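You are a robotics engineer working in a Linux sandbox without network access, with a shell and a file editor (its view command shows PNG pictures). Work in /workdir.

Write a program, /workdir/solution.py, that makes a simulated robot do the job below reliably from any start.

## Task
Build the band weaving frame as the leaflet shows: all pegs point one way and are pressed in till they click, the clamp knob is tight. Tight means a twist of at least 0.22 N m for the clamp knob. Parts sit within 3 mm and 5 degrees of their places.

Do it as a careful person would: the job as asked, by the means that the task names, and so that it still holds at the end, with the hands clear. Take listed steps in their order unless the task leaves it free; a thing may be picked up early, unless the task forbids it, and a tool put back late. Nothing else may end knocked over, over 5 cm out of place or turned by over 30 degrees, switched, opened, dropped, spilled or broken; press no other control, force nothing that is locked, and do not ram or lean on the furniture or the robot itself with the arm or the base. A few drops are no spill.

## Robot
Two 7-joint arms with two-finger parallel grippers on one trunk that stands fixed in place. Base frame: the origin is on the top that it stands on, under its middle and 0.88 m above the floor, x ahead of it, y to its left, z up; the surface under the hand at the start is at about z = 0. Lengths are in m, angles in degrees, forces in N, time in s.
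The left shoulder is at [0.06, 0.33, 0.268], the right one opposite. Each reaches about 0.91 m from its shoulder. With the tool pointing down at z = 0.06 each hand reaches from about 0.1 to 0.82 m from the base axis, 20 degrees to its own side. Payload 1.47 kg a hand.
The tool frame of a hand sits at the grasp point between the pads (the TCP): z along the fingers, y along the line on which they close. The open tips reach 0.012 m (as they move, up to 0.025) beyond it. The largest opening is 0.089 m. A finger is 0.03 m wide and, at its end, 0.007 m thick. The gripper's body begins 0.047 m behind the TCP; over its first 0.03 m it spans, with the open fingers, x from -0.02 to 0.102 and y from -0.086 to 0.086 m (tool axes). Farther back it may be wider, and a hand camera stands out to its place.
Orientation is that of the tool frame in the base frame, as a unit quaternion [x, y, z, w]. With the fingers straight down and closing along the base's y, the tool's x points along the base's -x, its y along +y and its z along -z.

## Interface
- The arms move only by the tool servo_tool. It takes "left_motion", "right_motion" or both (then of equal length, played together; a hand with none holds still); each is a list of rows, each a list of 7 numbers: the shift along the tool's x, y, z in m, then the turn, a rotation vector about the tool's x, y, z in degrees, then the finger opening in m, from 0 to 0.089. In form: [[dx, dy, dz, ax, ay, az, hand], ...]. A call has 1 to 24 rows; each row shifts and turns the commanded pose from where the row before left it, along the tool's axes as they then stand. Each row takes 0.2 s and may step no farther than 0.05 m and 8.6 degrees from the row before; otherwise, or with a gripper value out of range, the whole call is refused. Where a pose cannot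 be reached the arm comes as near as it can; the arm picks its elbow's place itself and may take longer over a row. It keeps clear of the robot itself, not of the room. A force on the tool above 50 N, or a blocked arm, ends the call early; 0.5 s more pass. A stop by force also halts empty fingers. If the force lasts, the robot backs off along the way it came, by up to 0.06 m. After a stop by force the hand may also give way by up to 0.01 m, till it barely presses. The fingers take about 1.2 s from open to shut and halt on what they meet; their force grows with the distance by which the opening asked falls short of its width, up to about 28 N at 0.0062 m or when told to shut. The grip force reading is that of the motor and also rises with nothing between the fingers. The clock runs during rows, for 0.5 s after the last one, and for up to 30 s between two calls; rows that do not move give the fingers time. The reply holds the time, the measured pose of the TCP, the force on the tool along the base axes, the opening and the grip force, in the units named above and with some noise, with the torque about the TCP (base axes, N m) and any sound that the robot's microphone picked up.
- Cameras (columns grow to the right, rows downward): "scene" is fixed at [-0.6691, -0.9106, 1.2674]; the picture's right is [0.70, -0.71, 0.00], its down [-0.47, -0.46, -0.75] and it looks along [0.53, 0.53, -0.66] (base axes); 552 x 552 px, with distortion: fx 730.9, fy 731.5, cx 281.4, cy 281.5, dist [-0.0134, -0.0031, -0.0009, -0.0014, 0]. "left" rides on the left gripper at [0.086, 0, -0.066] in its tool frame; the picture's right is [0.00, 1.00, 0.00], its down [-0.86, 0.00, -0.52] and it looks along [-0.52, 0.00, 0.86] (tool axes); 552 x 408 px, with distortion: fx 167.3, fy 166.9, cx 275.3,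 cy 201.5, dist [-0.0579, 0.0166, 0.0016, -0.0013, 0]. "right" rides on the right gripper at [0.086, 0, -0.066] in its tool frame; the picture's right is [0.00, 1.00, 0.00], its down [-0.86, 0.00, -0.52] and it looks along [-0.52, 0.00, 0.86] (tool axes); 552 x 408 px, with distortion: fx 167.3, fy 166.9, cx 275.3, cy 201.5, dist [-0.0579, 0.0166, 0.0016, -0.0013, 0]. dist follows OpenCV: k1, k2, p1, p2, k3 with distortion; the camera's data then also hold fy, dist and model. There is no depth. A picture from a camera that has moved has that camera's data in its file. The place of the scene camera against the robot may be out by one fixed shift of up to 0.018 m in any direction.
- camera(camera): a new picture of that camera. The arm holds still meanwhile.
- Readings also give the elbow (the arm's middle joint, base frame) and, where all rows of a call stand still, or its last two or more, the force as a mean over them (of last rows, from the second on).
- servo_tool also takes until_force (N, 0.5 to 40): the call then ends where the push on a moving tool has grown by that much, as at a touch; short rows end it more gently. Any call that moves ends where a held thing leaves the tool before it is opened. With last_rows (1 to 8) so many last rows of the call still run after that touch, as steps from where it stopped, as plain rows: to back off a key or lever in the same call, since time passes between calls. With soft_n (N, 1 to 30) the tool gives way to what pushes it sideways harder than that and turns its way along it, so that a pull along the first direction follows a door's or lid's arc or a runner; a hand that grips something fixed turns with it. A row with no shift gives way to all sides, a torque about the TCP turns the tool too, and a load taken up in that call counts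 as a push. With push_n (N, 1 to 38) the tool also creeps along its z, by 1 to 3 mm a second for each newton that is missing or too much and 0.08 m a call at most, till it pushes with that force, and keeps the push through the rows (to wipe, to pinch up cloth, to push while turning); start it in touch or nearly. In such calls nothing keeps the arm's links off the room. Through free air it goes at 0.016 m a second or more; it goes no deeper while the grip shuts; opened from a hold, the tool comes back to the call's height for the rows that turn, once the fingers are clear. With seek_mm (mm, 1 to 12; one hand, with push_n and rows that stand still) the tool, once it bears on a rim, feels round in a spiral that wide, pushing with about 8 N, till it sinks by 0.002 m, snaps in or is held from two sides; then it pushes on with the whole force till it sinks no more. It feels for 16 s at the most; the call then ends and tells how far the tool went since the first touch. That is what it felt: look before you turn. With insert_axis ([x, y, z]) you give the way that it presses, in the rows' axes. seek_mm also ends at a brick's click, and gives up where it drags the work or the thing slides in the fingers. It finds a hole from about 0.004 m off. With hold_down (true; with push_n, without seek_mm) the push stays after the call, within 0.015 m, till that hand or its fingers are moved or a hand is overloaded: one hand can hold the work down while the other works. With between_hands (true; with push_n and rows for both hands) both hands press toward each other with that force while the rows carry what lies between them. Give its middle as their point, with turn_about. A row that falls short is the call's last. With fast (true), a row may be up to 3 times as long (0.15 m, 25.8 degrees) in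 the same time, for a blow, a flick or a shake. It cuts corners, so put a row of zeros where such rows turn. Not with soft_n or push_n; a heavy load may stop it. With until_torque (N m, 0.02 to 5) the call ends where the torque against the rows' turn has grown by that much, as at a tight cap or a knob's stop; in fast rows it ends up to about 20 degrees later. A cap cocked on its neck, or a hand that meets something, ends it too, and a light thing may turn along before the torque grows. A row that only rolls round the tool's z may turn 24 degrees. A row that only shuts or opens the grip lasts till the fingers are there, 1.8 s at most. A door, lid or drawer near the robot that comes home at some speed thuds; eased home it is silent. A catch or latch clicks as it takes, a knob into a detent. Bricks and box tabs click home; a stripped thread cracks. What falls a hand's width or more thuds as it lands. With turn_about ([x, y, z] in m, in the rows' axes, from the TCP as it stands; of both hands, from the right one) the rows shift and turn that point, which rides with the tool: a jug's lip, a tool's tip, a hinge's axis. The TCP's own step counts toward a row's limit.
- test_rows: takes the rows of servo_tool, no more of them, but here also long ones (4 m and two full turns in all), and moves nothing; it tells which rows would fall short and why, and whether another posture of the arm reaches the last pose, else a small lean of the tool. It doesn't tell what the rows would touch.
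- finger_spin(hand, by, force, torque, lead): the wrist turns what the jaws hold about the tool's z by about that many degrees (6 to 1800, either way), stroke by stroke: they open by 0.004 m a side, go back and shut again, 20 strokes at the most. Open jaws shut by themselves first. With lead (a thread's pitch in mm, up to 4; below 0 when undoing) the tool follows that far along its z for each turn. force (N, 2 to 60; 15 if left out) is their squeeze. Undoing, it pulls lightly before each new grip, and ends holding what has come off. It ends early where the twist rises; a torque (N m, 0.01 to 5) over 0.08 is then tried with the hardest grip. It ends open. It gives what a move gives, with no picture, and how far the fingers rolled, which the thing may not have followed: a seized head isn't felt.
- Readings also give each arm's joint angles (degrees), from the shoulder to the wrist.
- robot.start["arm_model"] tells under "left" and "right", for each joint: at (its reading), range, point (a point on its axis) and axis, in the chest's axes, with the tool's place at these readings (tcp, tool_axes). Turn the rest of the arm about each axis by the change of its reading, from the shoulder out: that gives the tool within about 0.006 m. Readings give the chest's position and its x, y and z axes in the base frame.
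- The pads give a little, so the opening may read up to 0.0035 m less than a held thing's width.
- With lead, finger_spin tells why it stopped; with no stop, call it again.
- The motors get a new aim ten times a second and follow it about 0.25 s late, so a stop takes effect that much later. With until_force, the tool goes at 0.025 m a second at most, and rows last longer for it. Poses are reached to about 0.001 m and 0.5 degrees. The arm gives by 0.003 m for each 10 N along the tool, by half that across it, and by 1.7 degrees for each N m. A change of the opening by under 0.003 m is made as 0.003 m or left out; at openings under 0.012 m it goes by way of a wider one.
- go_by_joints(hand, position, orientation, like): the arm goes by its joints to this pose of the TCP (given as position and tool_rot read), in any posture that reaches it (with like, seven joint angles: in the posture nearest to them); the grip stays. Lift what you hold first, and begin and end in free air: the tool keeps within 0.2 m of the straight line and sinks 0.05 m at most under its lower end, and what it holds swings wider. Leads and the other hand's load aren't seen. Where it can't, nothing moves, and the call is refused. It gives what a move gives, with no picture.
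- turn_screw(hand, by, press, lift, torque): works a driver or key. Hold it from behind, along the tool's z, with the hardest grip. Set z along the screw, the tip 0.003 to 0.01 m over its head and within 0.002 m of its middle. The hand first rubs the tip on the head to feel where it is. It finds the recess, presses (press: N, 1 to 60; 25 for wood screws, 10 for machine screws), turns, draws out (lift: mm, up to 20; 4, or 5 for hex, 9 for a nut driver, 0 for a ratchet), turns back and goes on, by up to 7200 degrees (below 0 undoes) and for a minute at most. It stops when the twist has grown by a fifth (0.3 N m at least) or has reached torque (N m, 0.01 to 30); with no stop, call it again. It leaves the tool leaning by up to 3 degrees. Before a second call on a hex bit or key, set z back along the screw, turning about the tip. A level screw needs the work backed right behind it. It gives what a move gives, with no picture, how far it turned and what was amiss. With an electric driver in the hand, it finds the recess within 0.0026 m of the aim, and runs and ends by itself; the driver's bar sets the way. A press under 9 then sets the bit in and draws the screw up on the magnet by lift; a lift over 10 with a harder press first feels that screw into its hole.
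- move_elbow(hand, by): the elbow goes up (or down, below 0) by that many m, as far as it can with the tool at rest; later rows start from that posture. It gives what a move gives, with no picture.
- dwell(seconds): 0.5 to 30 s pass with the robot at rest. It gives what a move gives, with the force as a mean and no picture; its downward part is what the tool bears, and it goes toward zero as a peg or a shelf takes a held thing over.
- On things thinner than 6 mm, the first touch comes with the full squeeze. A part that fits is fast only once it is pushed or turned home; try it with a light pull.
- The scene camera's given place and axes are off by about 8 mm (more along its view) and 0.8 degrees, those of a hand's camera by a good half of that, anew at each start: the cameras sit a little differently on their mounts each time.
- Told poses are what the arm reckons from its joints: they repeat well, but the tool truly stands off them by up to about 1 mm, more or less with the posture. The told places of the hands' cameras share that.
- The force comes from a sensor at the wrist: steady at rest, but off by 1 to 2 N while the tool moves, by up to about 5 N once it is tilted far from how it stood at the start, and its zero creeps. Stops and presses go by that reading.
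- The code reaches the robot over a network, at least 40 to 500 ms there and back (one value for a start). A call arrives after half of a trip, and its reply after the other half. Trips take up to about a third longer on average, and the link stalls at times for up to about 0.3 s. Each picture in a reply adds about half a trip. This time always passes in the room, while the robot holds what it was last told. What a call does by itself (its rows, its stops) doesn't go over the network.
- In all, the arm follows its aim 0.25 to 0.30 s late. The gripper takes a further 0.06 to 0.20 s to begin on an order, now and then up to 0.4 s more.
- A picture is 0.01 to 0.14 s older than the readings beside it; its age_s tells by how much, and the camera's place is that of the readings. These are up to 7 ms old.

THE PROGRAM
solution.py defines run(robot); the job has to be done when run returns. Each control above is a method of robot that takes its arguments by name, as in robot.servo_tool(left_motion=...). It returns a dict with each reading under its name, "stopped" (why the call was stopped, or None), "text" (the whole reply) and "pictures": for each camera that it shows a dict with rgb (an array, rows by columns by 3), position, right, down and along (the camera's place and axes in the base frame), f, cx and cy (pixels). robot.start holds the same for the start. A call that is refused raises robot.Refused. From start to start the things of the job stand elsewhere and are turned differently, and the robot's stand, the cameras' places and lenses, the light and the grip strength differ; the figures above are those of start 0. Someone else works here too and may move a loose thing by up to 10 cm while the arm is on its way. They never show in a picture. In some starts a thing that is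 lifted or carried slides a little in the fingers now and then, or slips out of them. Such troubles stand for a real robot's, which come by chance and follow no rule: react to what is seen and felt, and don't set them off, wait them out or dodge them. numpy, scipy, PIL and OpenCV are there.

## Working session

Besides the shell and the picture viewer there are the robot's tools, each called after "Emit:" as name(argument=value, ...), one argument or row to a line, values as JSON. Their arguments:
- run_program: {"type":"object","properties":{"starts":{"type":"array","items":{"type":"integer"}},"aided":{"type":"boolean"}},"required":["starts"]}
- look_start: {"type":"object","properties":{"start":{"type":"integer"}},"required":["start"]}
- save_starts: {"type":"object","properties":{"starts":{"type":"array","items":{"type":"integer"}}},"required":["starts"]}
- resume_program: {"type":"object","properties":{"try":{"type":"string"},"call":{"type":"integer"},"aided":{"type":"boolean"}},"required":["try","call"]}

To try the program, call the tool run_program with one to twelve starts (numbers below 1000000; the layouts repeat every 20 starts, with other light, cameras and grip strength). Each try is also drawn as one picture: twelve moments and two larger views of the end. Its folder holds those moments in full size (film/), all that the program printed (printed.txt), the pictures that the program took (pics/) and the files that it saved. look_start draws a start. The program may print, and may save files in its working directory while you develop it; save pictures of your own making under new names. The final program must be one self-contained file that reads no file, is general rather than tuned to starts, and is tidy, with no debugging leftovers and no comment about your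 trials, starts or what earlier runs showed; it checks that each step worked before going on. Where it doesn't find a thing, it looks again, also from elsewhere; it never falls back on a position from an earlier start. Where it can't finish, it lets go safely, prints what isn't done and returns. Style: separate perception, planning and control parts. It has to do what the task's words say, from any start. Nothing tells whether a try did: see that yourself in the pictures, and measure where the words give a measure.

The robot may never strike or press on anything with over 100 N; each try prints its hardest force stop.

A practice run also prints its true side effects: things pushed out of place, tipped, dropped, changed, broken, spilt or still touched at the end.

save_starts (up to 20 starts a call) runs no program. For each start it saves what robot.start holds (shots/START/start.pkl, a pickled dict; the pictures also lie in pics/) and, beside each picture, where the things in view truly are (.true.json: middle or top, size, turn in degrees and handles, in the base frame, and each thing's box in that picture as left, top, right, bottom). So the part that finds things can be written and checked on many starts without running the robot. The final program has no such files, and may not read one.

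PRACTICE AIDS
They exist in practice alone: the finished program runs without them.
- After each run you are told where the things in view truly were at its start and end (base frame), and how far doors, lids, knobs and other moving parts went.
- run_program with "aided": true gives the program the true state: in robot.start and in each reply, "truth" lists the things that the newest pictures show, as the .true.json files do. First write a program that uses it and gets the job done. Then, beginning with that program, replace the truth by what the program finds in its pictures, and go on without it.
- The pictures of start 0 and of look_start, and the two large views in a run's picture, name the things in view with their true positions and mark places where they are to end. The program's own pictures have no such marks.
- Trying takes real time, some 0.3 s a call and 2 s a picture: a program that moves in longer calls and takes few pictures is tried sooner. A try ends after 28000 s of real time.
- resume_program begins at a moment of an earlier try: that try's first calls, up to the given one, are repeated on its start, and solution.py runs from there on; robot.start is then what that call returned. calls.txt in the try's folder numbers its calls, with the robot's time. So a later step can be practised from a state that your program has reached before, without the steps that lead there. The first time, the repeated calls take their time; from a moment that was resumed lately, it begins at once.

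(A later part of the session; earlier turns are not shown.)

```bash
cd /workdir; cat src/00_head.py src/10_geometry.py src/20_parts.py
```

```text
"""Builds the band weaving frame in the leaflet's order.

Sections: geometry, the parts, the robot's body, perception, planning, control, the job.
Poses are 4 x 4 matrices in the robot's base frame, lengths in m, angles in degrees.
"""
from dataclasses import dataclass, replace
from functools import partial
from itertools import islice, product

import cv2
import numpy as np
from scipy import ndimage
from scipy.sparse.csgraph import dijkstra
from scipy.spatial.transform import Rotation


class Trouble(Exception):
    """A step did not work out; the text says what was seen or felt."""


# ======================================================================================
# Geometry
# ======================================================================================

UP = np.array([0.0, 0.0, 1.0])


def shift(*offset):
    pose = np.eye(4)
    pose[:3, 3] = np.ravel(offset)
    return pose


def spin(rotation_vector):
    """The pose that turns by a rotation vector given in radians."""
    pose = np.eye(4)
    pose[:3, :3] = cv2.Rodrigues(np.array(rotation_vector, float))[0]
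    return pose


def turn(axis, degrees):
    return spin(np.radians(degrees) * np.eye(3)['xyz'.index(axis)])


def flat(x, y, z, yaw):
    return shift(x, y, z) @ turn('z', yaw)


def aim(heading, lean=0.0):
    """A hand that points down, its camera toward heading, its wrist leaning that way."""
    return turn('z', heading) @ turn('y', lean) @ turn('x', 180)


def inverse(pose):
    back = np.eye(4)
    back[:3, :3] = pose[:3, :3].T
    back[:3, 3] = -pose[:3, :3].T @ pose[:3, 3]
    return back


def apply(pose, points):
    return np.asarray(points, float) @ pose[:3, :3].T + pose[:3, 3]


def place_of(pose):
    return pose[:3, 3].copy()


def placed(pose, point):
    """The same orientation at another place."""
    return shift(point - pose[:3, 3]) @ pose


def heading_of(vector):
    return float(np.degrees(np.arctan2(vector[1], vector[0])))


def yaw_of(pose):
    return heading_of(pose[:3, 0])


def wrap(degrees):
    return (degrees + 180.0) % 360.0 - 180.0


def unit(vectors):
    return vectors / (np.linalg.norm(vectors, axis=-1, keepdims=True) + 1e-12)


def turn_between(a, b):
    """The rotation vector in radians, along a's axes, that takes pose a to pose b."""
    return Rotation.from_matrix(a[:3, :3].T @ b[:3, :3]).as_rotvec()


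def angle_between(a, b):
    return float(np.degrees(np.linalg.norm(turn_between(a, b))))


def gap_between(a, b):
    return float(np.linalg.norm(a[:3, 3] - b[:3, 3]))


def blend(a, b, share):
    return placed(a @ spin(turn_between(a, b) * share), a[:3, 3] + (b[:3, 3] - a[:3, 3]) * share)


def grid(*axes):
    return np.array(list(product(*axes)), float)


def spaced(low, high, step):
    return np.linspace(low, high, max(2, int(np.ceil((high - low) / step)) + 1))


def box_distance(points, low, high):
    """Signed distance of points from an upright box."""
    out = np.maximum(low - points, points - high)
    return np.linalg.norm(np.maximum(out, 0), axis=-1) + np.minimum(out.max(-1), 0)


def box_passage(points, rays, low, high):
    """Where each ray enters and leaves an upright box, in lengths of the ray."""
    rays = np.where(abs(rays) < 1e-9, 1e-9, rays)
    a, b = (low - points) / rays, (high - points) / rays
    return np.minimum(a, b).max(-1), np.maximum(a, b).min(-1)


def ball_passage(points, rays, radius):
    """The same for a ball about the origin; a ray that misses enters and leaves at once."""
    square = (rays * rays).sum(-1) + 1e-15
    nearest = -(points * rays).sum(-1) / square
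    half = np.sqrt(np.maximum(nearest ** 2 - ((points * points).sum(-1) - radius ** 2) / square, 0))
    return nearest - half, nearest + half


# ======================================================================================
# The parts. Each has its axes as in the built frame: x along the rail from the stud to
# the tall post, y from the pegs' heads to the posts, z up.
# ======================================================================================

RAIL_Y, RAIL_TOP, PLATE_TOP = 0.042, 0.0615, 0.0215
STUD_X, STUD_TOP = -0.125, 0.106
MORTISE_X = {'short post': -0.02, 'tall post': 0.115}
MORTISE_DEPTH = 0.032
POST_LENGTH = {'short post': 0.18, 'tall post': 0.215}
HOLES = {'short post': (0.058, 0.108, 0.158), 'tall post': (0.055, 0.101, 0.147, 0.193)}
POST_FACE = 0.01
PEG_END, TENON = 0.047, 0.014
BLOCK_HEIGHT, WASHER_HEIGHT, KNOB_HEIGHT = 0.024, 0.003, 0.02
THREAD, PITCH = 0.0065, 0.0011
TRAY_TOP = 0.008
CRADLES = [(-0.116 + 0.046 * k, y, 0.0245) for y, count in ((0.06, 4), (-0.06, 3))
           for k in range(count)]
CHEEKS = (-0.03, 0.02)
BLOCK_REST, WASHER_STAND, KNOB_REST = (0.0944, 0.0755, 0.026), (0.0345, -0.0695, 0.017), (0.1045, -0.0695, TRAY_TOP)
SQUARE = ((-1, -1), (1, -1), (1, 1), (-1, 1))


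def line(a, b, step=0.008):
    """Points along a straight edge, each with the edge's direction."""
    a, b = np.array(a, float), np.array(b, float)
    count = int(np.clip(np.linalg.norm(b - a) / step, 3, 16))
    share = (np.arange(count)[:, None] + 1) / (count + 1)
    return np.hstack([a + share * (b - a), np.tile(unit(b - a), (count, 1))])


def outline(corners):
    return np.vstack([line(a, b) for a, b in zip(corners, corners[1:] + corners[:1])])


def ring(centre, axis, radius, count=12):
    first = unit(np.cross(axis, (0.3, 0.5, 0.8)))
    second = np.cross(axis, first)
    angle = np.arange(count)[:, None] * 2 * np.pi / count
    return np.hstack([centre + radius * (np.cos(angle) * first + np.sin(angle) * second),
                      np.cos(angle) * second - np.sin(angle) * first])


def prism(profile, half_length):
    """The edges of a (y, z) profile drawn out along x."""
    ends = [outline([(x, y, z) for y, z in profile]) for x in (-half_length, half_length)]
    return np.vstack(ends + [line((-half_length, y, z), (half_length, y, z)) for y, z in profile])


def slab(half_length, y0, y1, z0, z1):
    return prism([(y0, z0), (y1, z0), (y1, z1), (y0, z1)], half_length)


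class Shape:
    """A part's solid boxes (low, high) and rods (start, end, radius), and how it looks.

    The skin lists colours, each with points inside the part that show it; the rests are
    the turns in which the part can lie.
    """

    def __init__(self, name, skin, boxes=(), rods=(), edges=(), holes=(), rests=(np.eye(4),)):
        self.name, self.skin, self.rests = name, skin, rests
        self.boxes = [np.array(box, float) for box in boxes]
        self.rods = [(np.array(a, float), np.array(b, float), radius) for a, b, radius in rods]
        rims = [ring(np.array(centre), axis, radius, 10) for centre, axis, radius in holes]
        rims += [ring(end, unit(b - a), radius) for a, b, radius in self.rods for end in (a, b)]
        self.edges = np.vstack([*edges, *rims])
        self.solids = list(self.boxes)
        for a, b, radius in self.rods:
            girth = radius * (1 - abs(unit(b - a)))
            self.solids.append(np.array([np.minimum(a, b) - girth, np.maximum(a, b) + girth]))
        self.low, self.high = np.min(self.solids, (0, 1)), np.max(self.solids, (0, 1))
        self.middle, self.size = (self.low + self.high) / 2, np.linalg.norm(self.high - self.low)
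        self.large = self.size > 0.25
        self.inner = np.vstack([points for _, points in skin])
        self.corners = np.vstack([grid(*solid.T) for solid in self.solids])
        balls = []
        for low, high in self.solids:
            radius = float(np.clip(min(high - low) / 2, 0.003, 0.011))
            centres = grid(*(spaced(lo + radius, hi - radius, 0.02) if hi - lo > 2.1 * radius
                             else [(lo + hi) / 2] for lo, hi in zip(low, high)))
            balls.append(np.c_[centres, np.full(len(centres), radius)])
        self.balls = np.vstack(balls)

    def lying(self, rest, x, y, yaw, floor=0.0):
        """The pose in that rest with the middle over (x, y) and the lowest point on the floor."""
        pose = flat(x, y, 0, yaw) @ rest @ shift(-self.middle)
        return shift(0, 0, floor - apply(pose, self.corners)[:, 2].min()) @ pose

    def distance(self, points):
        return np.min([box_distance(points, *solid) for solid in self.solids], 0)

    def edges_from(self, eye):
        """The sharp edges, and the rods' sides as they show to an eye."""
        sides = []
        for a, b, radius in self.rods:
            axis = unit(b - a)
            toward = eye - a - axis * ((eye - a) @ axis)
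            near = radius / max(np.linalg.norm(toward), 1e-9)
            if near < 0.9 and np.linalg.norm(b - a) > 0.005:
                for side in (-1, 1):
                    out = near * unit(toward) + side * np.sqrt(1 - near ** 2) * np.cross(axis, unit(toward))
                    sides.append(line(a + radius * out, b + radius * out))
        return np.vstack([self.edges, *sides])

    def hides(self, points, eye, margin):
        """Which points the part, grown by the margin, hides from an eye."""
        rays = eye - points
        hidden = np.zeros(len(points), bool)
        for index, (low, high) in enumerate(self.solids):
            enter, leave = box_passage(points, rays, low - margin, high + margin)
            if index >= len(self.boxes):
                a, b, radius = self.rods[index - len(self.boxes)]
                across = 1 - abs(unit(b - a))
                first, last = ball_passage((points - a) * across, rays * across, radius + margin)
                enter, leave = np.maximum(enter, first), np.minimum(leave, last)
            hidden |= np.maximum(enter, 0) < np.minimum(leave, 1)
        return hidden


def post_shape(name):
    length = POST_LENGTH[name]
    return Shape(name, [('pale wood', grid((-.012, .012), [0], spaced(.006, length - .006, .02)))],
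                 boxes=[((-.018, -POST_FACE, 0), (.018, POST_FACE, length))],
                 edges=[slab(.018, -POST_FACE, POST_FACE, 0, length)],
                 holes=[((0, -POST_FACE, z), (0, 1, 0), .0062) for z in HOLES[name]],
                 rests=[turn('x', -90) @ turn('z', roll) for roll in (0, 90, 180, 270)])


def peg_shape(name, colour):
    shoulder = (0, PEG_END - TENON, 0)
    return Shape(name, [(colour, grid((-.003, .003), spaced(-.043, .043, .013), [0]))],
                 rods=[((0, -PEG_END, 0), shoulder, .008), (shoulder, (0, PEG_END, 0), .006)])


BASE = Shape(
    'base',
    [('red wood', np.vstack([grid(spaced(-.15, .15, .05), (-.055, -.02), [.012]),
                             grid((-.15, -.09, -.06, .02, .07, .15), (.032, .052), [.052])]))],
    boxes=[((-.16, -.065, 0), (.16, .065, PLATE_TOP)), ((-.16, .023, 0), (.16, .061, RAIL_TOP))],
    rods=[((STUD_X, RAIL_Y, RAIL_TOP), (STUD_X, RAIL_Y, STUD_TOP), .004)],
    edges=[prism([(-.065, 0), (.065, 0), (.065, PLATE_TOP), (.061, PLATE_TOP), (.061, RAIL_TOP),
                  (.023, RAIL_TOP), (.023, PLATE_TOP), (-.065, PLATE_TOP)], .16)]
    + [outline([(x + dx * .0184, RAIL_Y + dy * .0103, RAIL_TOP) for dx, dy in SQUARE])
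       for x in MORTISE_X.values()])
POSTS = {name: post_shape(name) for name in POST_LENGTH}
PEGS = WARP_PEG, DARK_PEG = peg_shape('warp peg', 'pale wood'), peg_shape('dark peg', 'dark wood')
BLOCK = Shape(
    'tension block',
    [('dark wood', grid((-.012, 0, .012), (-.02, -.01, .01, .02), [.012])),
     ('pale wood', grid((-.003, .003), spaced(-.085, -.04, .015), [.012]))],
    boxes=[((-.018, -.0265, 0), (.018, .0265, BLOCK_HEIGHT)),
           ((-.018, -.0265, -.014), (.018, -.02, 0)), ((-.018, .02, -.014), (.018, .0265, 0))],
    rods=[((0, -.0895, .012), (0, -.0265, .012), .008)],
    edges=[prism([(-.0265, -.014), (-.02, -.014), (-.02, 0), (.02, 0), (.02, -.014), (.0265, -.014),
                  (.0265, BLOCK_HEIGHT), (-.0265, BLOCK_HEIGHT)], .018)],
    holes=[((0, 0, z), UP, .0045) for z in (0, BLOCK_HEIGHT)],
    rests=[turn('y', roll) for roll in (0, 90, 180, 270)])
WASHER = Shape('washer', [('brass', ring(UP * .002, UP, .0085)[:, :3])],
               rods=[((0, 0, 0), (0, 0, WASHER_HEIGHT), .0128)], holes=[((0, 0, WASHER_HEIGHT), UP, .0045)])
KNOB = Shape('clamp knob', [('black', ring(UP * .014, UP, .0115)[:, :3])],
             rods=[((0, 0, .007), (0, 0, KNOB_HEIGHT), .0165), ((0, 0, 0), (0, 0, .007), .01)],
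             holes=[((0, 0, z), UP, .004) for z in (0, KNOB_HEIGHT)],
             rests=[np.eye(4), turn('x', 180)])
TRAY = Shape(
    'tray',
    [('grey', np.vstack([grid(spaced(-.1, .13, .046), (-.103, 0), [.006]),
                         grid((-.134, -.093, -.047, .055, .132), (-.08, -.04, .04, .1), [.006])])),
     ('pale wood', np.array([(x, y + dy, .018) for x, y, _ in CRADLES for dy in CHEEKS]))],
    boxes=[((-.139, -.11, 0), (.139, .11, TRAY_TOP)),
           (np.add(BLOCK_REST, (-.022, -.012, -.018)), np.add(BLOCK_REST, (.022, .012, 0))),
           (np.add(WASHER_STAND, (-.007, -.007, -.009)), np.add(WASHER_STAND, (.007, .007, 0)))]
    + [((x - .013, y + dy - .003, TRAY_TOP), (x + .013, y + dy + .003, .023))
       for x, y, _ in CRADLES for dy in CHEEKS],
    edges=[outline([(x * .139, y * .11, TRAY_TOP) for x, y in SQUARE])])

# The leaflet's card leans back; its z runs up the card.
LEAFLET = Shape('leaflet', [('paper', np.vstack([grid(spaced(-.2, .2, .04), [0], [.007]),
                                                  grid((-.205, .205), [0], spaced(.02, .17, .03))]))],
                boxes=[((-.21, 0, 0), (.21, .001, .306))], rests=[turn('x', -30)],
                edges=[outline([(-.21, 0, 0), (.21, 0, 0), (.21, 0, .306), (-.21, 0, .306)])])

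# Where each part belongs, from the base or, for a peg, from its post.
POST_SEAT = {name: shift(x, RAIL_Y, RAIL_TOP - MORTISE_DEPTH) for name, x in MORTISE_X.items()}
BLOCK_SEAT = shift(STUD_X, RAIL_Y, RAIL_TOP)
WASHER_SEAT = BLOCK_SEAT @ shift(0, 0, BLOCK_HEIGHT)
KNOB_SEAT = WASHER_SEAT @ shift(0, 0, WASHER_HEIGHT)


def peg_seat(height):
    return shift(0, TENON - POST_FACE - PEG_END, height)


@dataclass(eq=False)
class Thing:
    """A thing in the room; one that rides on a carrier has its pose from that."""
    shape: Shape
    offset: np.ndarray
    carrier: object = None

    @property
    def pose(self):
        return self.offset if self.carrier is None else self.carrier.pose @ self.offset

    def put(self, pose, carrier=None):
        self.carrier = carrier
        self.offset = pose if carrier is None else inverse(carrier.pose) @ pose

    @property
    def middle(self):
        return apply(self.pose, self.shape.middle)

    def rides_on(self, other):
        """Whether it is the other, or moves with it."""
        return self is other or isinstance(self.carrier, Thing) and self.carrier.rides_on(other)
```

```bash
cd /workdir; cat src/30_body.py src/50_planning.py
```

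```text
# ======================================================================================
# The robot's body: kinematics, and balls (x, y, z, radius) that enclose it
# ======================================================================================

HANDS = ('left', 'right')
WIDEST = 0.089

# A hand camera's place on its tool, and a line of sight that passes well clear of the fingers.
CAMERA_PLACE, CAMERA_SIGHT = np.array([0.086, 0, -0.066]), unit(np.array([-0.2, 0, 1.0]))

FOLDED = (0, 0, 0, 180, 0, 0, 0)
JOINT_MARGIN = np.array([8, 6, 8, 4, 6, 6, 6], float)

# Link number, then the ball about the right shoulder in the folded posture.
LINK_BALLS = np.array([
    (0, 0, 0, -.255, .064), (0, 0, 0, -.21, .052), (0, 0, 0, -.17, .052), (0, 0, 0, -.13, .052),
    (1, 0, 0, -.07, .055), (1, 0, 0, 0, .06), (1, 0, .04, 0, .056),
    (2, 0, .08, 0, .054), (2, 0, .075, .05, .052), (2, 0, .075, .1, .048), (2, 0, .02, .11, .054),
    (2, 0, 0, .16, .052),
    (3, 0, 0, .21, .05), (3, .025, 0, .255, .05), (3, .052, 0, .293, .054),
    (4, .052, -.06, .293, .052), (4, .1, -.06, .26, .05), (4, .12, -.025, .215, .05),
    (4, .13, 0, .15, .048),
    (5, .13, 0, .1, .046), (5, .13, -.03, .05, .044), (5, .13, -.055, 0, .042),
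    (5, .13, -.06, -.055, .044),
    (6, .13, 0, -.05, .048), (6, .168, 0, -.05, .045), (6, .206, 0, -.04, .044),
    (6, .206, 0, -.075, .042), (6, .206, 0, -.105, .041),
    (7, .206, 0, -.135, .041)])

# The stand between the arms.
STAND_BALLS = np.array(
    [(0, 0, .02, .062), (0.01, 0, .07, .05), (.05, 0, .09, .035)]
    + [(-.17 * s, 0, .11 + .61 * s, .04) for s in np.linspace(0, 1, 15)]
    + [(-.15, y, z, .12) for y in (-.05, .05) for z in (.78, .9)])

HOUSING_BALLS = np.vstack([
    np.c_[grid((-.015, 0, .015), spaced(-.04, .04, .016), (-.058, -.076)), np.full(36, .013)],
    np.c_[grid((-.015, .015), (-.03, 0, .03), (-.1, -.125)), np.full(12, .023)],
    [(-.044, y, z, .016) for y in (-.007, .007) for z in (-.09, -.108)],
    [(x, y, z, .012) for x, z in ((.097, -.074), (.102, -.084), (.082, -.084), (.086, -.092))
     for y in (-.006, .006)],
    [(.068, 0, -.101, .009), (.052, 0, -.112, .009), (0, .047, -.165, .012),
     (0, -.047, -.165, .012)]])


def finger_reach(width):
    """How far the finger tips lie beyond the TCP at this opening."""
    return 0.055 * np.sqrt(1 - (width / 0.11 - 0.164) ** 2) - 0.030


def finger_balls(width):
    tip, pad = finger_reach(width), width / 2
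    elbow = np.array([0.048 + 0.36 * width, -0.039 - 3.4 * width ** 2])
    root = np.array([pad + 0.018, tip - 0.05])
    one = [(x, pad + .0035, tip - z, .0037) for x in (-.011, -.004, .004, .011)
           for z in (.0037, .011)]
    one += [(x, pad + .0065, tip - z, .007) for x in (-.008, .008) for z in (.02, .03, .04)]
    one += [(x, *root, .011) for x in (-.006, .006)]
    one += [(0, *(root + (elbow - root) * share), .009) for share in (0.5, 1.0)]
    one += [(0, (elbow[0] + .045) / 2, (elbow[1] - .085) / 2, .01)]
    return np.vstack([one, np.array(one) * (1, -1, 1, 1)])


def gripper_boxes(width):
    """Boxes in the tool's frame that cover the gripper as its camera sees it."""
    tip, pad = finger_reach(width), width / 2
    one = np.array([((-.016, pad - .0005, tip - .025), (.016, pad + .011, tip + .001)),
                    ((-.016, pad - .0005, tip - .062), (.016, pad + .02, tip - .025)),
                    ((-.017, pad + .003, -.08), (.017, .06 + .36 * width, tip - .04))])
    return [((-.03, -.058, -.15), (.031, .058, -.046)), *one, *np.sort(one * (1, -1, 1), 1)]


class Chain:
    """One arm's kinematics, from the model that the robot tells; joints in degrees."""

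    def __init__(self, start, hand):
        model = start['arm_model'][hand]
        chest = np.array(start['chest axes']).T
        self.hand = hand
        self.low, self.high = np.array(model['range'], float).T
        self.zero = np.array(model['at'], float)
        self.points = np.array(model['point']) @ chest.T + start['chest position']
        self.axes = unit(np.array(model['axis']) @ chest.T)
        self.tool = shift(chest @ model['tcp'] + start['chest position'])
        self.tool[:3, :3] = Rotation.from_matrix(chest @ np.array(model['tool_axes']).T).as_matrix()
        self.shoulder = self.points[0]
        self.sense = np.sign(self.axes[0, 2])
        self.links = LINK_BALLS[:, 0].astype(int)
        at_zero = np.linalg.inv(self.frames(FOLDED)[0])[self.links]
        centres = LINK_BALLS[:, 1:4] * (1, self.sense, 1) + self.shoulder
        self.centres = np.einsum('nij,nj->ni', at_zero[:, :3, :3], centres) + at_zero[:, :3, 3]
        self.radii = LINK_BALLS[:, 4]

    def frames(self, joints):
        """How each link (0 is the foot) has moved from the told posture."""
        angles = np.radians(np.atleast_2d(joints) - self.zero)[..., None, None]
        cross = np.cross(np.eye(3), self.axes[:, None])
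        steps = np.tile(np.eye(4), angles.shape[:2] + (1, 1))
        steps[..., :3, :3] += np.sin(angles) * cross + (1 - np.cos(angles)) * (cross @ cross)
        steps[..., :3, 3] = self.points - np.einsum('njab,jb->nja', steps[..., :3, :3], self.points)
        frames = [np.broadcast_to(np.eye(4), steps[:, 0].shape)]
        for joint in range(7):
            frames.append(frames[-1] @ steps[:, joint])
        return np.stack(frames, 1)

    def pose(self, joints):
        return self.frames(joints)[0, 7] @ self.tool

    def body(self, joints):
        """The middles of the link balls and the tool's pose, for each posture."""
        frames = self.frames(joints)
        own = frames[:, self.links]
        centres = np.einsum('nkij,kj->nki', own[..., :3, :3], self.centres) + own[..., :3, 3]
        return centres, frames[:, 7] @ self.tool

    def solve(self, poses, joints, settle=True):
        """Joints for each pose from its seed, and whether they reach it.

        With settle, the elbow also drifts up over the line from the shoulder to the wrist.
        """
        joints = np.array(joints, float)
        low, high = self.low + JOINT_MARGIN, self.high - JOINT_MARGIN
        error = np.ones(len(joints))
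        busy = np.arange(len(joints))
        for step in range(45):
            q, goal = joints[busy], poses[busy]
            frames = self.frames(q)
            tool = frames[:, 7] @ self.tool
            axes = np.einsum('njab,jb->nja', frames[:, :7, :3, :3], self.axes)
            points = np.einsum('njab,jb->nja', frames[:, :7, :3, :3], self.points) + frames[:, :7, :3, 3]
            twist = Rotation.from_matrix(goal[:, :3, :3] @ tool[:, :3, :3].transpose(0, 2, 1)).as_rotvec()
            miss = np.hstack([goal[:, :3, 3] - tool[:, :3, 3], 0.3 * twist])
            error[busy] = abs(miss).max(1)
            jacobian = np.concatenate([np.cross(axes, tool[:, None, :3, 3] - points), 0.3 * axes], 2)
            drift = np.zeros_like(q)
            if settle and step < 20:
                drift[:, 2] = -0.3 * np.radians(q[:, 2])
            for _ in range(2):
                rest = miss - np.einsum('nja,nj->na', jacobian, drift)
                normal = jacobian.transpose(0, 2, 1) @ jacobian + 3e-4 * np.eye(6)
                move = drift + (jacobian @ np.linalg.solve(normal, rest[..., None]))[..., 0]
                free = ~(((q <= low) & (move < 0)) | ((q >= high) & (move > 0)))
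                jacobian, drift = jacobian * free[..., None], drift * free
            move /= np.maximum(1, abs(move).max(1, keepdims=True) / 0.4)
            joints[busy] = np.clip(q + np.degrees(move), low, high)
            if not settle or step >= 20:
                busy = busy[error[busy] > 1e-4]
            if not len(busy):
                break
        return joints, error < 5e-4

    def seeds(self, pose):
        """Postures to start from: the elbow up, the wrist bent either way."""
        wrist = apply(pose, (0, 0, -0.247)) - self.shoulder
        first = self.sense * heading_of(wrist)
        return [(first, -10, 0, 125, fifth, sixth, last)
                for fifth, sixth in ((0, 65), (70, 70), (-70, 70), (150, -50), (-150, -50))
                for last in (-110, 0, 110)]


# ======================================================================================
# Planning
# ======================================================================================

TRAVEL_GAP = 0.014
REST = np.array([-62.0, -30, 0, 118, 0, 92, 0])
JOINT_WEIGHT = np.array([1, 1, 0.7, 0.8, 0.5, 0.5, 0.3])


@dataclass(eq=False)
class Limb:
    """What the planner knows of an arm; what it holds rides on it."""
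    chain: Chain
    joints: np.ndarray
    width: float
    pose: np.ndarray

    @property
    def hand(self):
        return self.chain.hand

    def balls(self):
        centres, tool = self.chain.body(self.joints)
        hand = np.vstack([HOUSING_BALLS, finger_balls(self.width)])
        return np.vstack([np.c_[centres[0], self.chain.radii],
                          np.c_[apply(tool[0], hand[:, :3]), hand[:, 3]]])


class Room:
    """All that stands in the way: things, the clutter about them, and the robot.

    Postures at which an arm has had trouble are shunned from then on.
    """

    def __init__(self, limbs):
        self.limbs = limbs
        self.things, self.lost = [], []
        self.shunned = {limb: np.empty((0, 7)) for limb in limbs.values()}
        self.clutter = Clutter(limbs)

    def of_shape(self, shape):
        return [thing for thing in self.things if thing.shape is shape]

    def lose(self, thing):
        """Takes a thing off the list, and keeps in mind where it was last."""
        thing.put(thing.pose)
        self.things.remove(thing)
        self.lost.append(thing)

    def shun(self, course):
        if course is not None:
            self.shunned[course.limb] = np.vstack([self.shunned[course.limb], course.joints[-1]])

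    def other(self, limb):
        return next(other for other in self.limbs.values() if other is not limb)

    def standing(self):
        return [thing for thing in self.things if not isinstance(thing.carrier, Limb)]

    def held_by(self, limb):
        return next((thing for thing in self.things if thing.carrier is limb), None)

    def load_of(self, limb):
        held = self.held_by(limb)
        return None if held is None else load_balls(held.shape, inverse(held.offset))

    def gap(self, centres, radii, things, floor=True):
        """The least gap from each set of balls to the table, the clutter and the things."""
        gaps = np.minimum(centres[..., 2] if floor else 1.0, self.clutter.gap(centres)) - radii
        radii = np.broadcast_to(radii, gaps.shape)
        for thing in things:
            local = apply(inverse(thing.pose), centres)
            near = box_distance(local, thing.shape.low, thing.shape.high) - radii < 0.04
            if near.any():
                gaps[near] = np.minimum(gaps[near], thing.shape.distance(local[near]) - radii[near])
        return np.minimum(gaps.min(-1), 0.04)

    def hand_gap(self, tools, width, load=None, touched=(), without=()):
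        """The gap around a hand at these poses; its fingers may meet the touched things."""
        things = [thing for thing in self.standing() if thing not in without]
        others = [thing for thing in things if thing not in touched]
        sets = [(HOUSING_BALLS + (0, 0, 0, 0.002), things), (finger_balls(width), others)]
        if load is not None:
            sets.append((load, others))
        return np.min([self.gap(spread(tools, balls), balls[:, 3], among) for balls, among in sets], 0)

    def arm_gap(self, limb, joints, width, load=None, without=(), partner=None):
        """The gap around an arm's links, and from its hand and load to the robot; partner gives
        the other arm's balls, if it is not to stay as it is."""
        centres, tools = limb.chain.body(joints)
        links, radii = limb.chain.links, limb.chain.radii
        things = [thing for thing in self.standing() if thing not in without]
        gaps = self.gap(centres[:, links > 2], radii[links > 2] + 0.004, things)
        hand = np.vstack([HOUSING_BALLS[::3], HOUSING_BALLS[48:], finger_balls(width)[::2]]
                         + ([] if load is None else [load]))
        hand_centres = spread(tools, hand)
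        fixed = np.vstack([STAND_BALLS, self.other(limb).balls() if partner is None else partner])
        moving = np.concatenate([centres[:, links > 1], hand_centres], 1)
        pairs = [(moving, np.r_[radii[links > 1], hand[:, 3]], fixed[None, :, :3], fixed[:, 3] + 0.004),
                 (centres[:, links > 4], radii[links > 4] - 0.012, centres[:, links < 3], radii[links < 3]),
                 (hand_centres, hand[:, 3], centres[:, links < 6], radii[links < 6])]
        for a, a_radii, b, b_radii in pairs:
            square = (a * a).sum(-1)[:, :, None] + (b * b).sum(-1)[:, None] - 2 * a @ b.transpose(0, 2, 1)
            apart = np.sqrt(np.maximum(square, 0)) - a_radii[:, None] - b_radii
            gaps = np.minimum(gaps, apart.min((1, 2)))
        return gaps


def spread(tools, balls):
    return np.einsum('nij,kj->nki', tools[:, :3, :3], balls[:, :3]) + tools[:, None, :3, 3]


def load_balls(shape, grip):
    """A held part's balls in the tool's frame; grip is the tool's pose in the part's."""
    return np.c_[apply(inverse(grip), shape.balls[:, :3]), shape.balls[:, 3]]


@dataclass(eq=False)
class Course:
    """A hand's straight way from a hover pose in free air to its work, the last pose."""
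    poses: list
    width: float
    cost: float = 0.0
    load: np.ndarray = None
    thing: Thing = None
    grip: object = None
    twin: np.ndarray = None
    seat: object = None
    limb: Limb = None
    joints: np.ndarray = None

    def tool_at(self, out):
        """The tool's pose that has the held thing so far out of its seat, as both are known now."""
        return shift(self.seat.outward * out) @ self.seat.pose @ self.twin @ inverse(self.thing.offset)

    @property
    def out(self):
        return (place_of(self.limb.pose) - place_of(self.tool_at(0))) @ self.seat.outward

    def swept(self):
        """The arm's balls at its work and just before."""
        return np.vstack([replace_posture(self.limb, joints, self.width).balls() for joints in self.joints[[1, -1]]])


def replace_posture(limb, joints, width):
    return Limb(limb.chain, np.array(joints, float), width, limb.chain.pose(joints))


def posture_cost(chain, joints):
    """Higher near the joints' ends, with the elbow aside and with the wrist bent back."""
    slack = np.minimum(joints - chain.low, chain.high - joints) - JOINT_MARGIN
    cramped = np.maximum(0, 1 - slack / (25, 25, 25, 8, 25, 15, 20)) ** 2
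    return (0.6 * cramped.sum(-1) + 0.3 * (joints[..., 2] / 60) ** 2 + 0.1 * (joints[..., 4] / 90) ** 2
            + 0.7 * np.clip((20 - joints[..., 5]) / 20, 0, 1))


def workable(room, limb, courses, touched=(), without=(), partner=None):
    """Those of the courses that the arm can follow clear of everything, cheapest first."""
    chain, kept = limb.chain, []
    for course in courses:
        poses = np.array(course.poses)
        span = np.linalg.norm(poses[:, :3, 3] - 0.247 * poses[:, :3, 2] - chain.shoulder, axis=1)
        if span.max() > 0.73 or span.min() < 0.12:
            continue
        if room.hand_gap(poses, course.width, course.load, touched, without).min() < 0:
            continue
        hovers = np.array([shift(0, 0, rise) @ poses[0] for rise in np.arange(0, 0.17, 0.02)])
        gaps = room.hand_gap(hovers, course.width, course.load, (), without)
        first = int(np.argmax(gaps >= TRAVEL_GAP))
        if gaps[first] >= TRAVEL_GAP and gaps[:first + 1].min() > 0:
            kept.append(replace(course, poses=[hovers[first], *course.poses]))
    if not kept:
        return []
    seeds = np.array([chain.seeds(course.poses[-1]) for course in kept])
    owner = np.repeat(np.arange(len(kept)), seeds.shape[1])
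    poses = np.array([course.poses for course in kept])
    joints, reached = chain.solve(poses[owner, -1], seeds.reshape(-1, 7))
    _, distinct = np.unique(np.c_[owner, np.round(joints / 20)][reached], axis=0, return_index=True)
    owner, track = owner[reached][distinct], joints[reached][distinct][:, None]
    for k in range(poses.shape[1] - 2, -1, -1):
        if len(owner):
            joints, reached = chain.solve(poses[owner, k], track[:, 0], settle=False)
            reached &= abs(joints - track[:, 0]).max(1) < 45
            owner, track = owner[reached], np.concatenate([joints[:, None], track], 1)[reached]
    found = []
    for index in np.unique(owner):
        course, tracks = kept[index], track[owner == index]
        gaps = room.arm_gap(limb, tracks.reshape(-1, 7), course.width, course.load, without, partner)
        gaps = gaps.reshape(len(tracks), -1)
        costs = posture_cost(chain, tracks).max(1) + 1.2 * np.maximum(0, 1 - gaps.min(1) / 0.03) ** 1.5
        costs += 0.8 * (abs(tracks[:, -1:] - room.shunned[limb]).max(2) < 12).sum(1)
        costs[(gaps.min(1) < 0.003) | (gaps[:, 0] < 0.008)] = np.inf
        if np.isfinite(costs.min()):
            found.append(replace(course, limb=limb, joints=tracks[costs.argmin()],
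                                 cost=course.cost + costs.min()))
    return sorted(found, key=lambda course: course.cost)


def plan_path(room, limb, goal, rng, barred=()):
    """Postures that lead from the arm's own to the goal, by a roadmap checked as it is used."""
    chain, width, load = limb.chain, limb.width, room.load_of(limb)

    def gaps(joints):
        tools = chain.frames(joints)[:, 7] @ chain.tool
        within = np.min([0.6 - tools[:, 2, 3], 0.15 - tools[:, 2, 2]], 0)
        return np.min([within, room.hand_gap(tools, width, load), room.arm_gap(limb, joints, width, load)], 0)

    ends = np.array([limb.joints, goal])
    end_gaps = gaps(ends)

    def clear(joints):
        away = abs(joints[:, None] - ends).max(2)
        return gaps(joints) >= np.minimum(0.022, (end_gaps - 0.004 + 0.0005 * away).min(1))

    def passable(a, b):
        steps = np.linspace(a, b, int(np.linalg.norm((b - a) * JOINT_WEIGHT) / 1.5) + 3)
        return (not any(abs(steps - posture).max(1).min() < 5 for posture in barred)
                and clear(steps[::5]).all() and clear(steps).all())

    if passable(*ends):
        return [ends[1]]
    rises = (0.05, 0.1, 0.16, 0.24)
    raised, reached = chain.solve(np.array([shift(0, 0, rise) @ chain.pose(end) for end in ends for rise in rises]),
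                                  np.repeat(ends, len(rises), 0), settle=False)
    for scatter, count in [(12, 50), (25, 100)] + [(18, 200), (35, 200)] * 4:
        nodes = ends[0] + rng.uniform(size=(count, 1)) * (ends[1] - ends[0])
        nodes += rng.normal(size=(count, 7)) * scatter + (0, -scatter / 2, 0, -scatter / 2, 0, scatter / 2, 0)
        nodes = np.vstack([raised[reached], np.clip(nodes, chain.low + 10, chain.high - 10)])
        nodes = np.vstack([ends, nodes[clear(nodes)]])
        lengths = np.linalg.norm((nodes[:, None] - nodes) * JOINT_WEIGHT, axis=2) + 10
        lengths[0, 1] = lengths[1, 0] = 0
        proven = set()
        for _ in range(150):
            _, before = dijkstra(lengths, indices=1, return_predecessors=True)
            if before[0] < 0:
                break
            way = [0]
            while way[-1] != 1:
                way.append(before[way[-1]])
            for a, b in zip(way, way[1:]):
                if (a, b) not in proven and not passable(nodes[a], nodes[b]):
                    lengths[a, b] = lengths[b, a] = 0
                    break
                proven.add((a, b))
            else:
                return list(nodes[way[1:]])
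    raise Trouble(f'the {limb.hand} arm finds no clear way')


def way_out(room, limb):
    """The end of the straight move that best takes a hand from its work into free air."""
    load, back = room.load_of(limb), -limb.pose[:3, 2]
    if room.hand_gap(limb.pose[None], limb.width, load)[0] >= TRAVEL_GAP - 0.002:
        return None
    ways = [UP, back, UP + back, back * (1, 1, 0), *ring(UP * 0.6, UP, 1.0, 8)[:, :3]]
    lengths = np.arange(0, 0.17, 0.008)
    best, least = None, np.inf
    for rank, way in enumerate(unit(np.array(ways))):
        poses = np.array([shift(way * length) @ limb.pose for length in lengths])
        joints, reached = limb.chain.solve(poses, np.tile(limb.joints, (len(poses), 1)), settle=False)
        hand = room.hand_gap(poses, limb.width, load)
        gaps = np.array([hand, room.arm_gap(limb, joints, limb.width, load)])
        closer = np.maximum(0, np.minimum(gaps[:, :1], 0.005) - gaps).max(0)
        costs = (lengths + 0.004 * rank + 40 * np.maximum.accumulate(closer)
                 + 15 * np.maximum(0, TRAVEL_GAP + 0.004 - hand) + np.cumsum(~reached))
        if costs[1:].min() < least:
            best, least = poses[1 + costs[1:].argmin()], costs[1:].min()
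    return best
```

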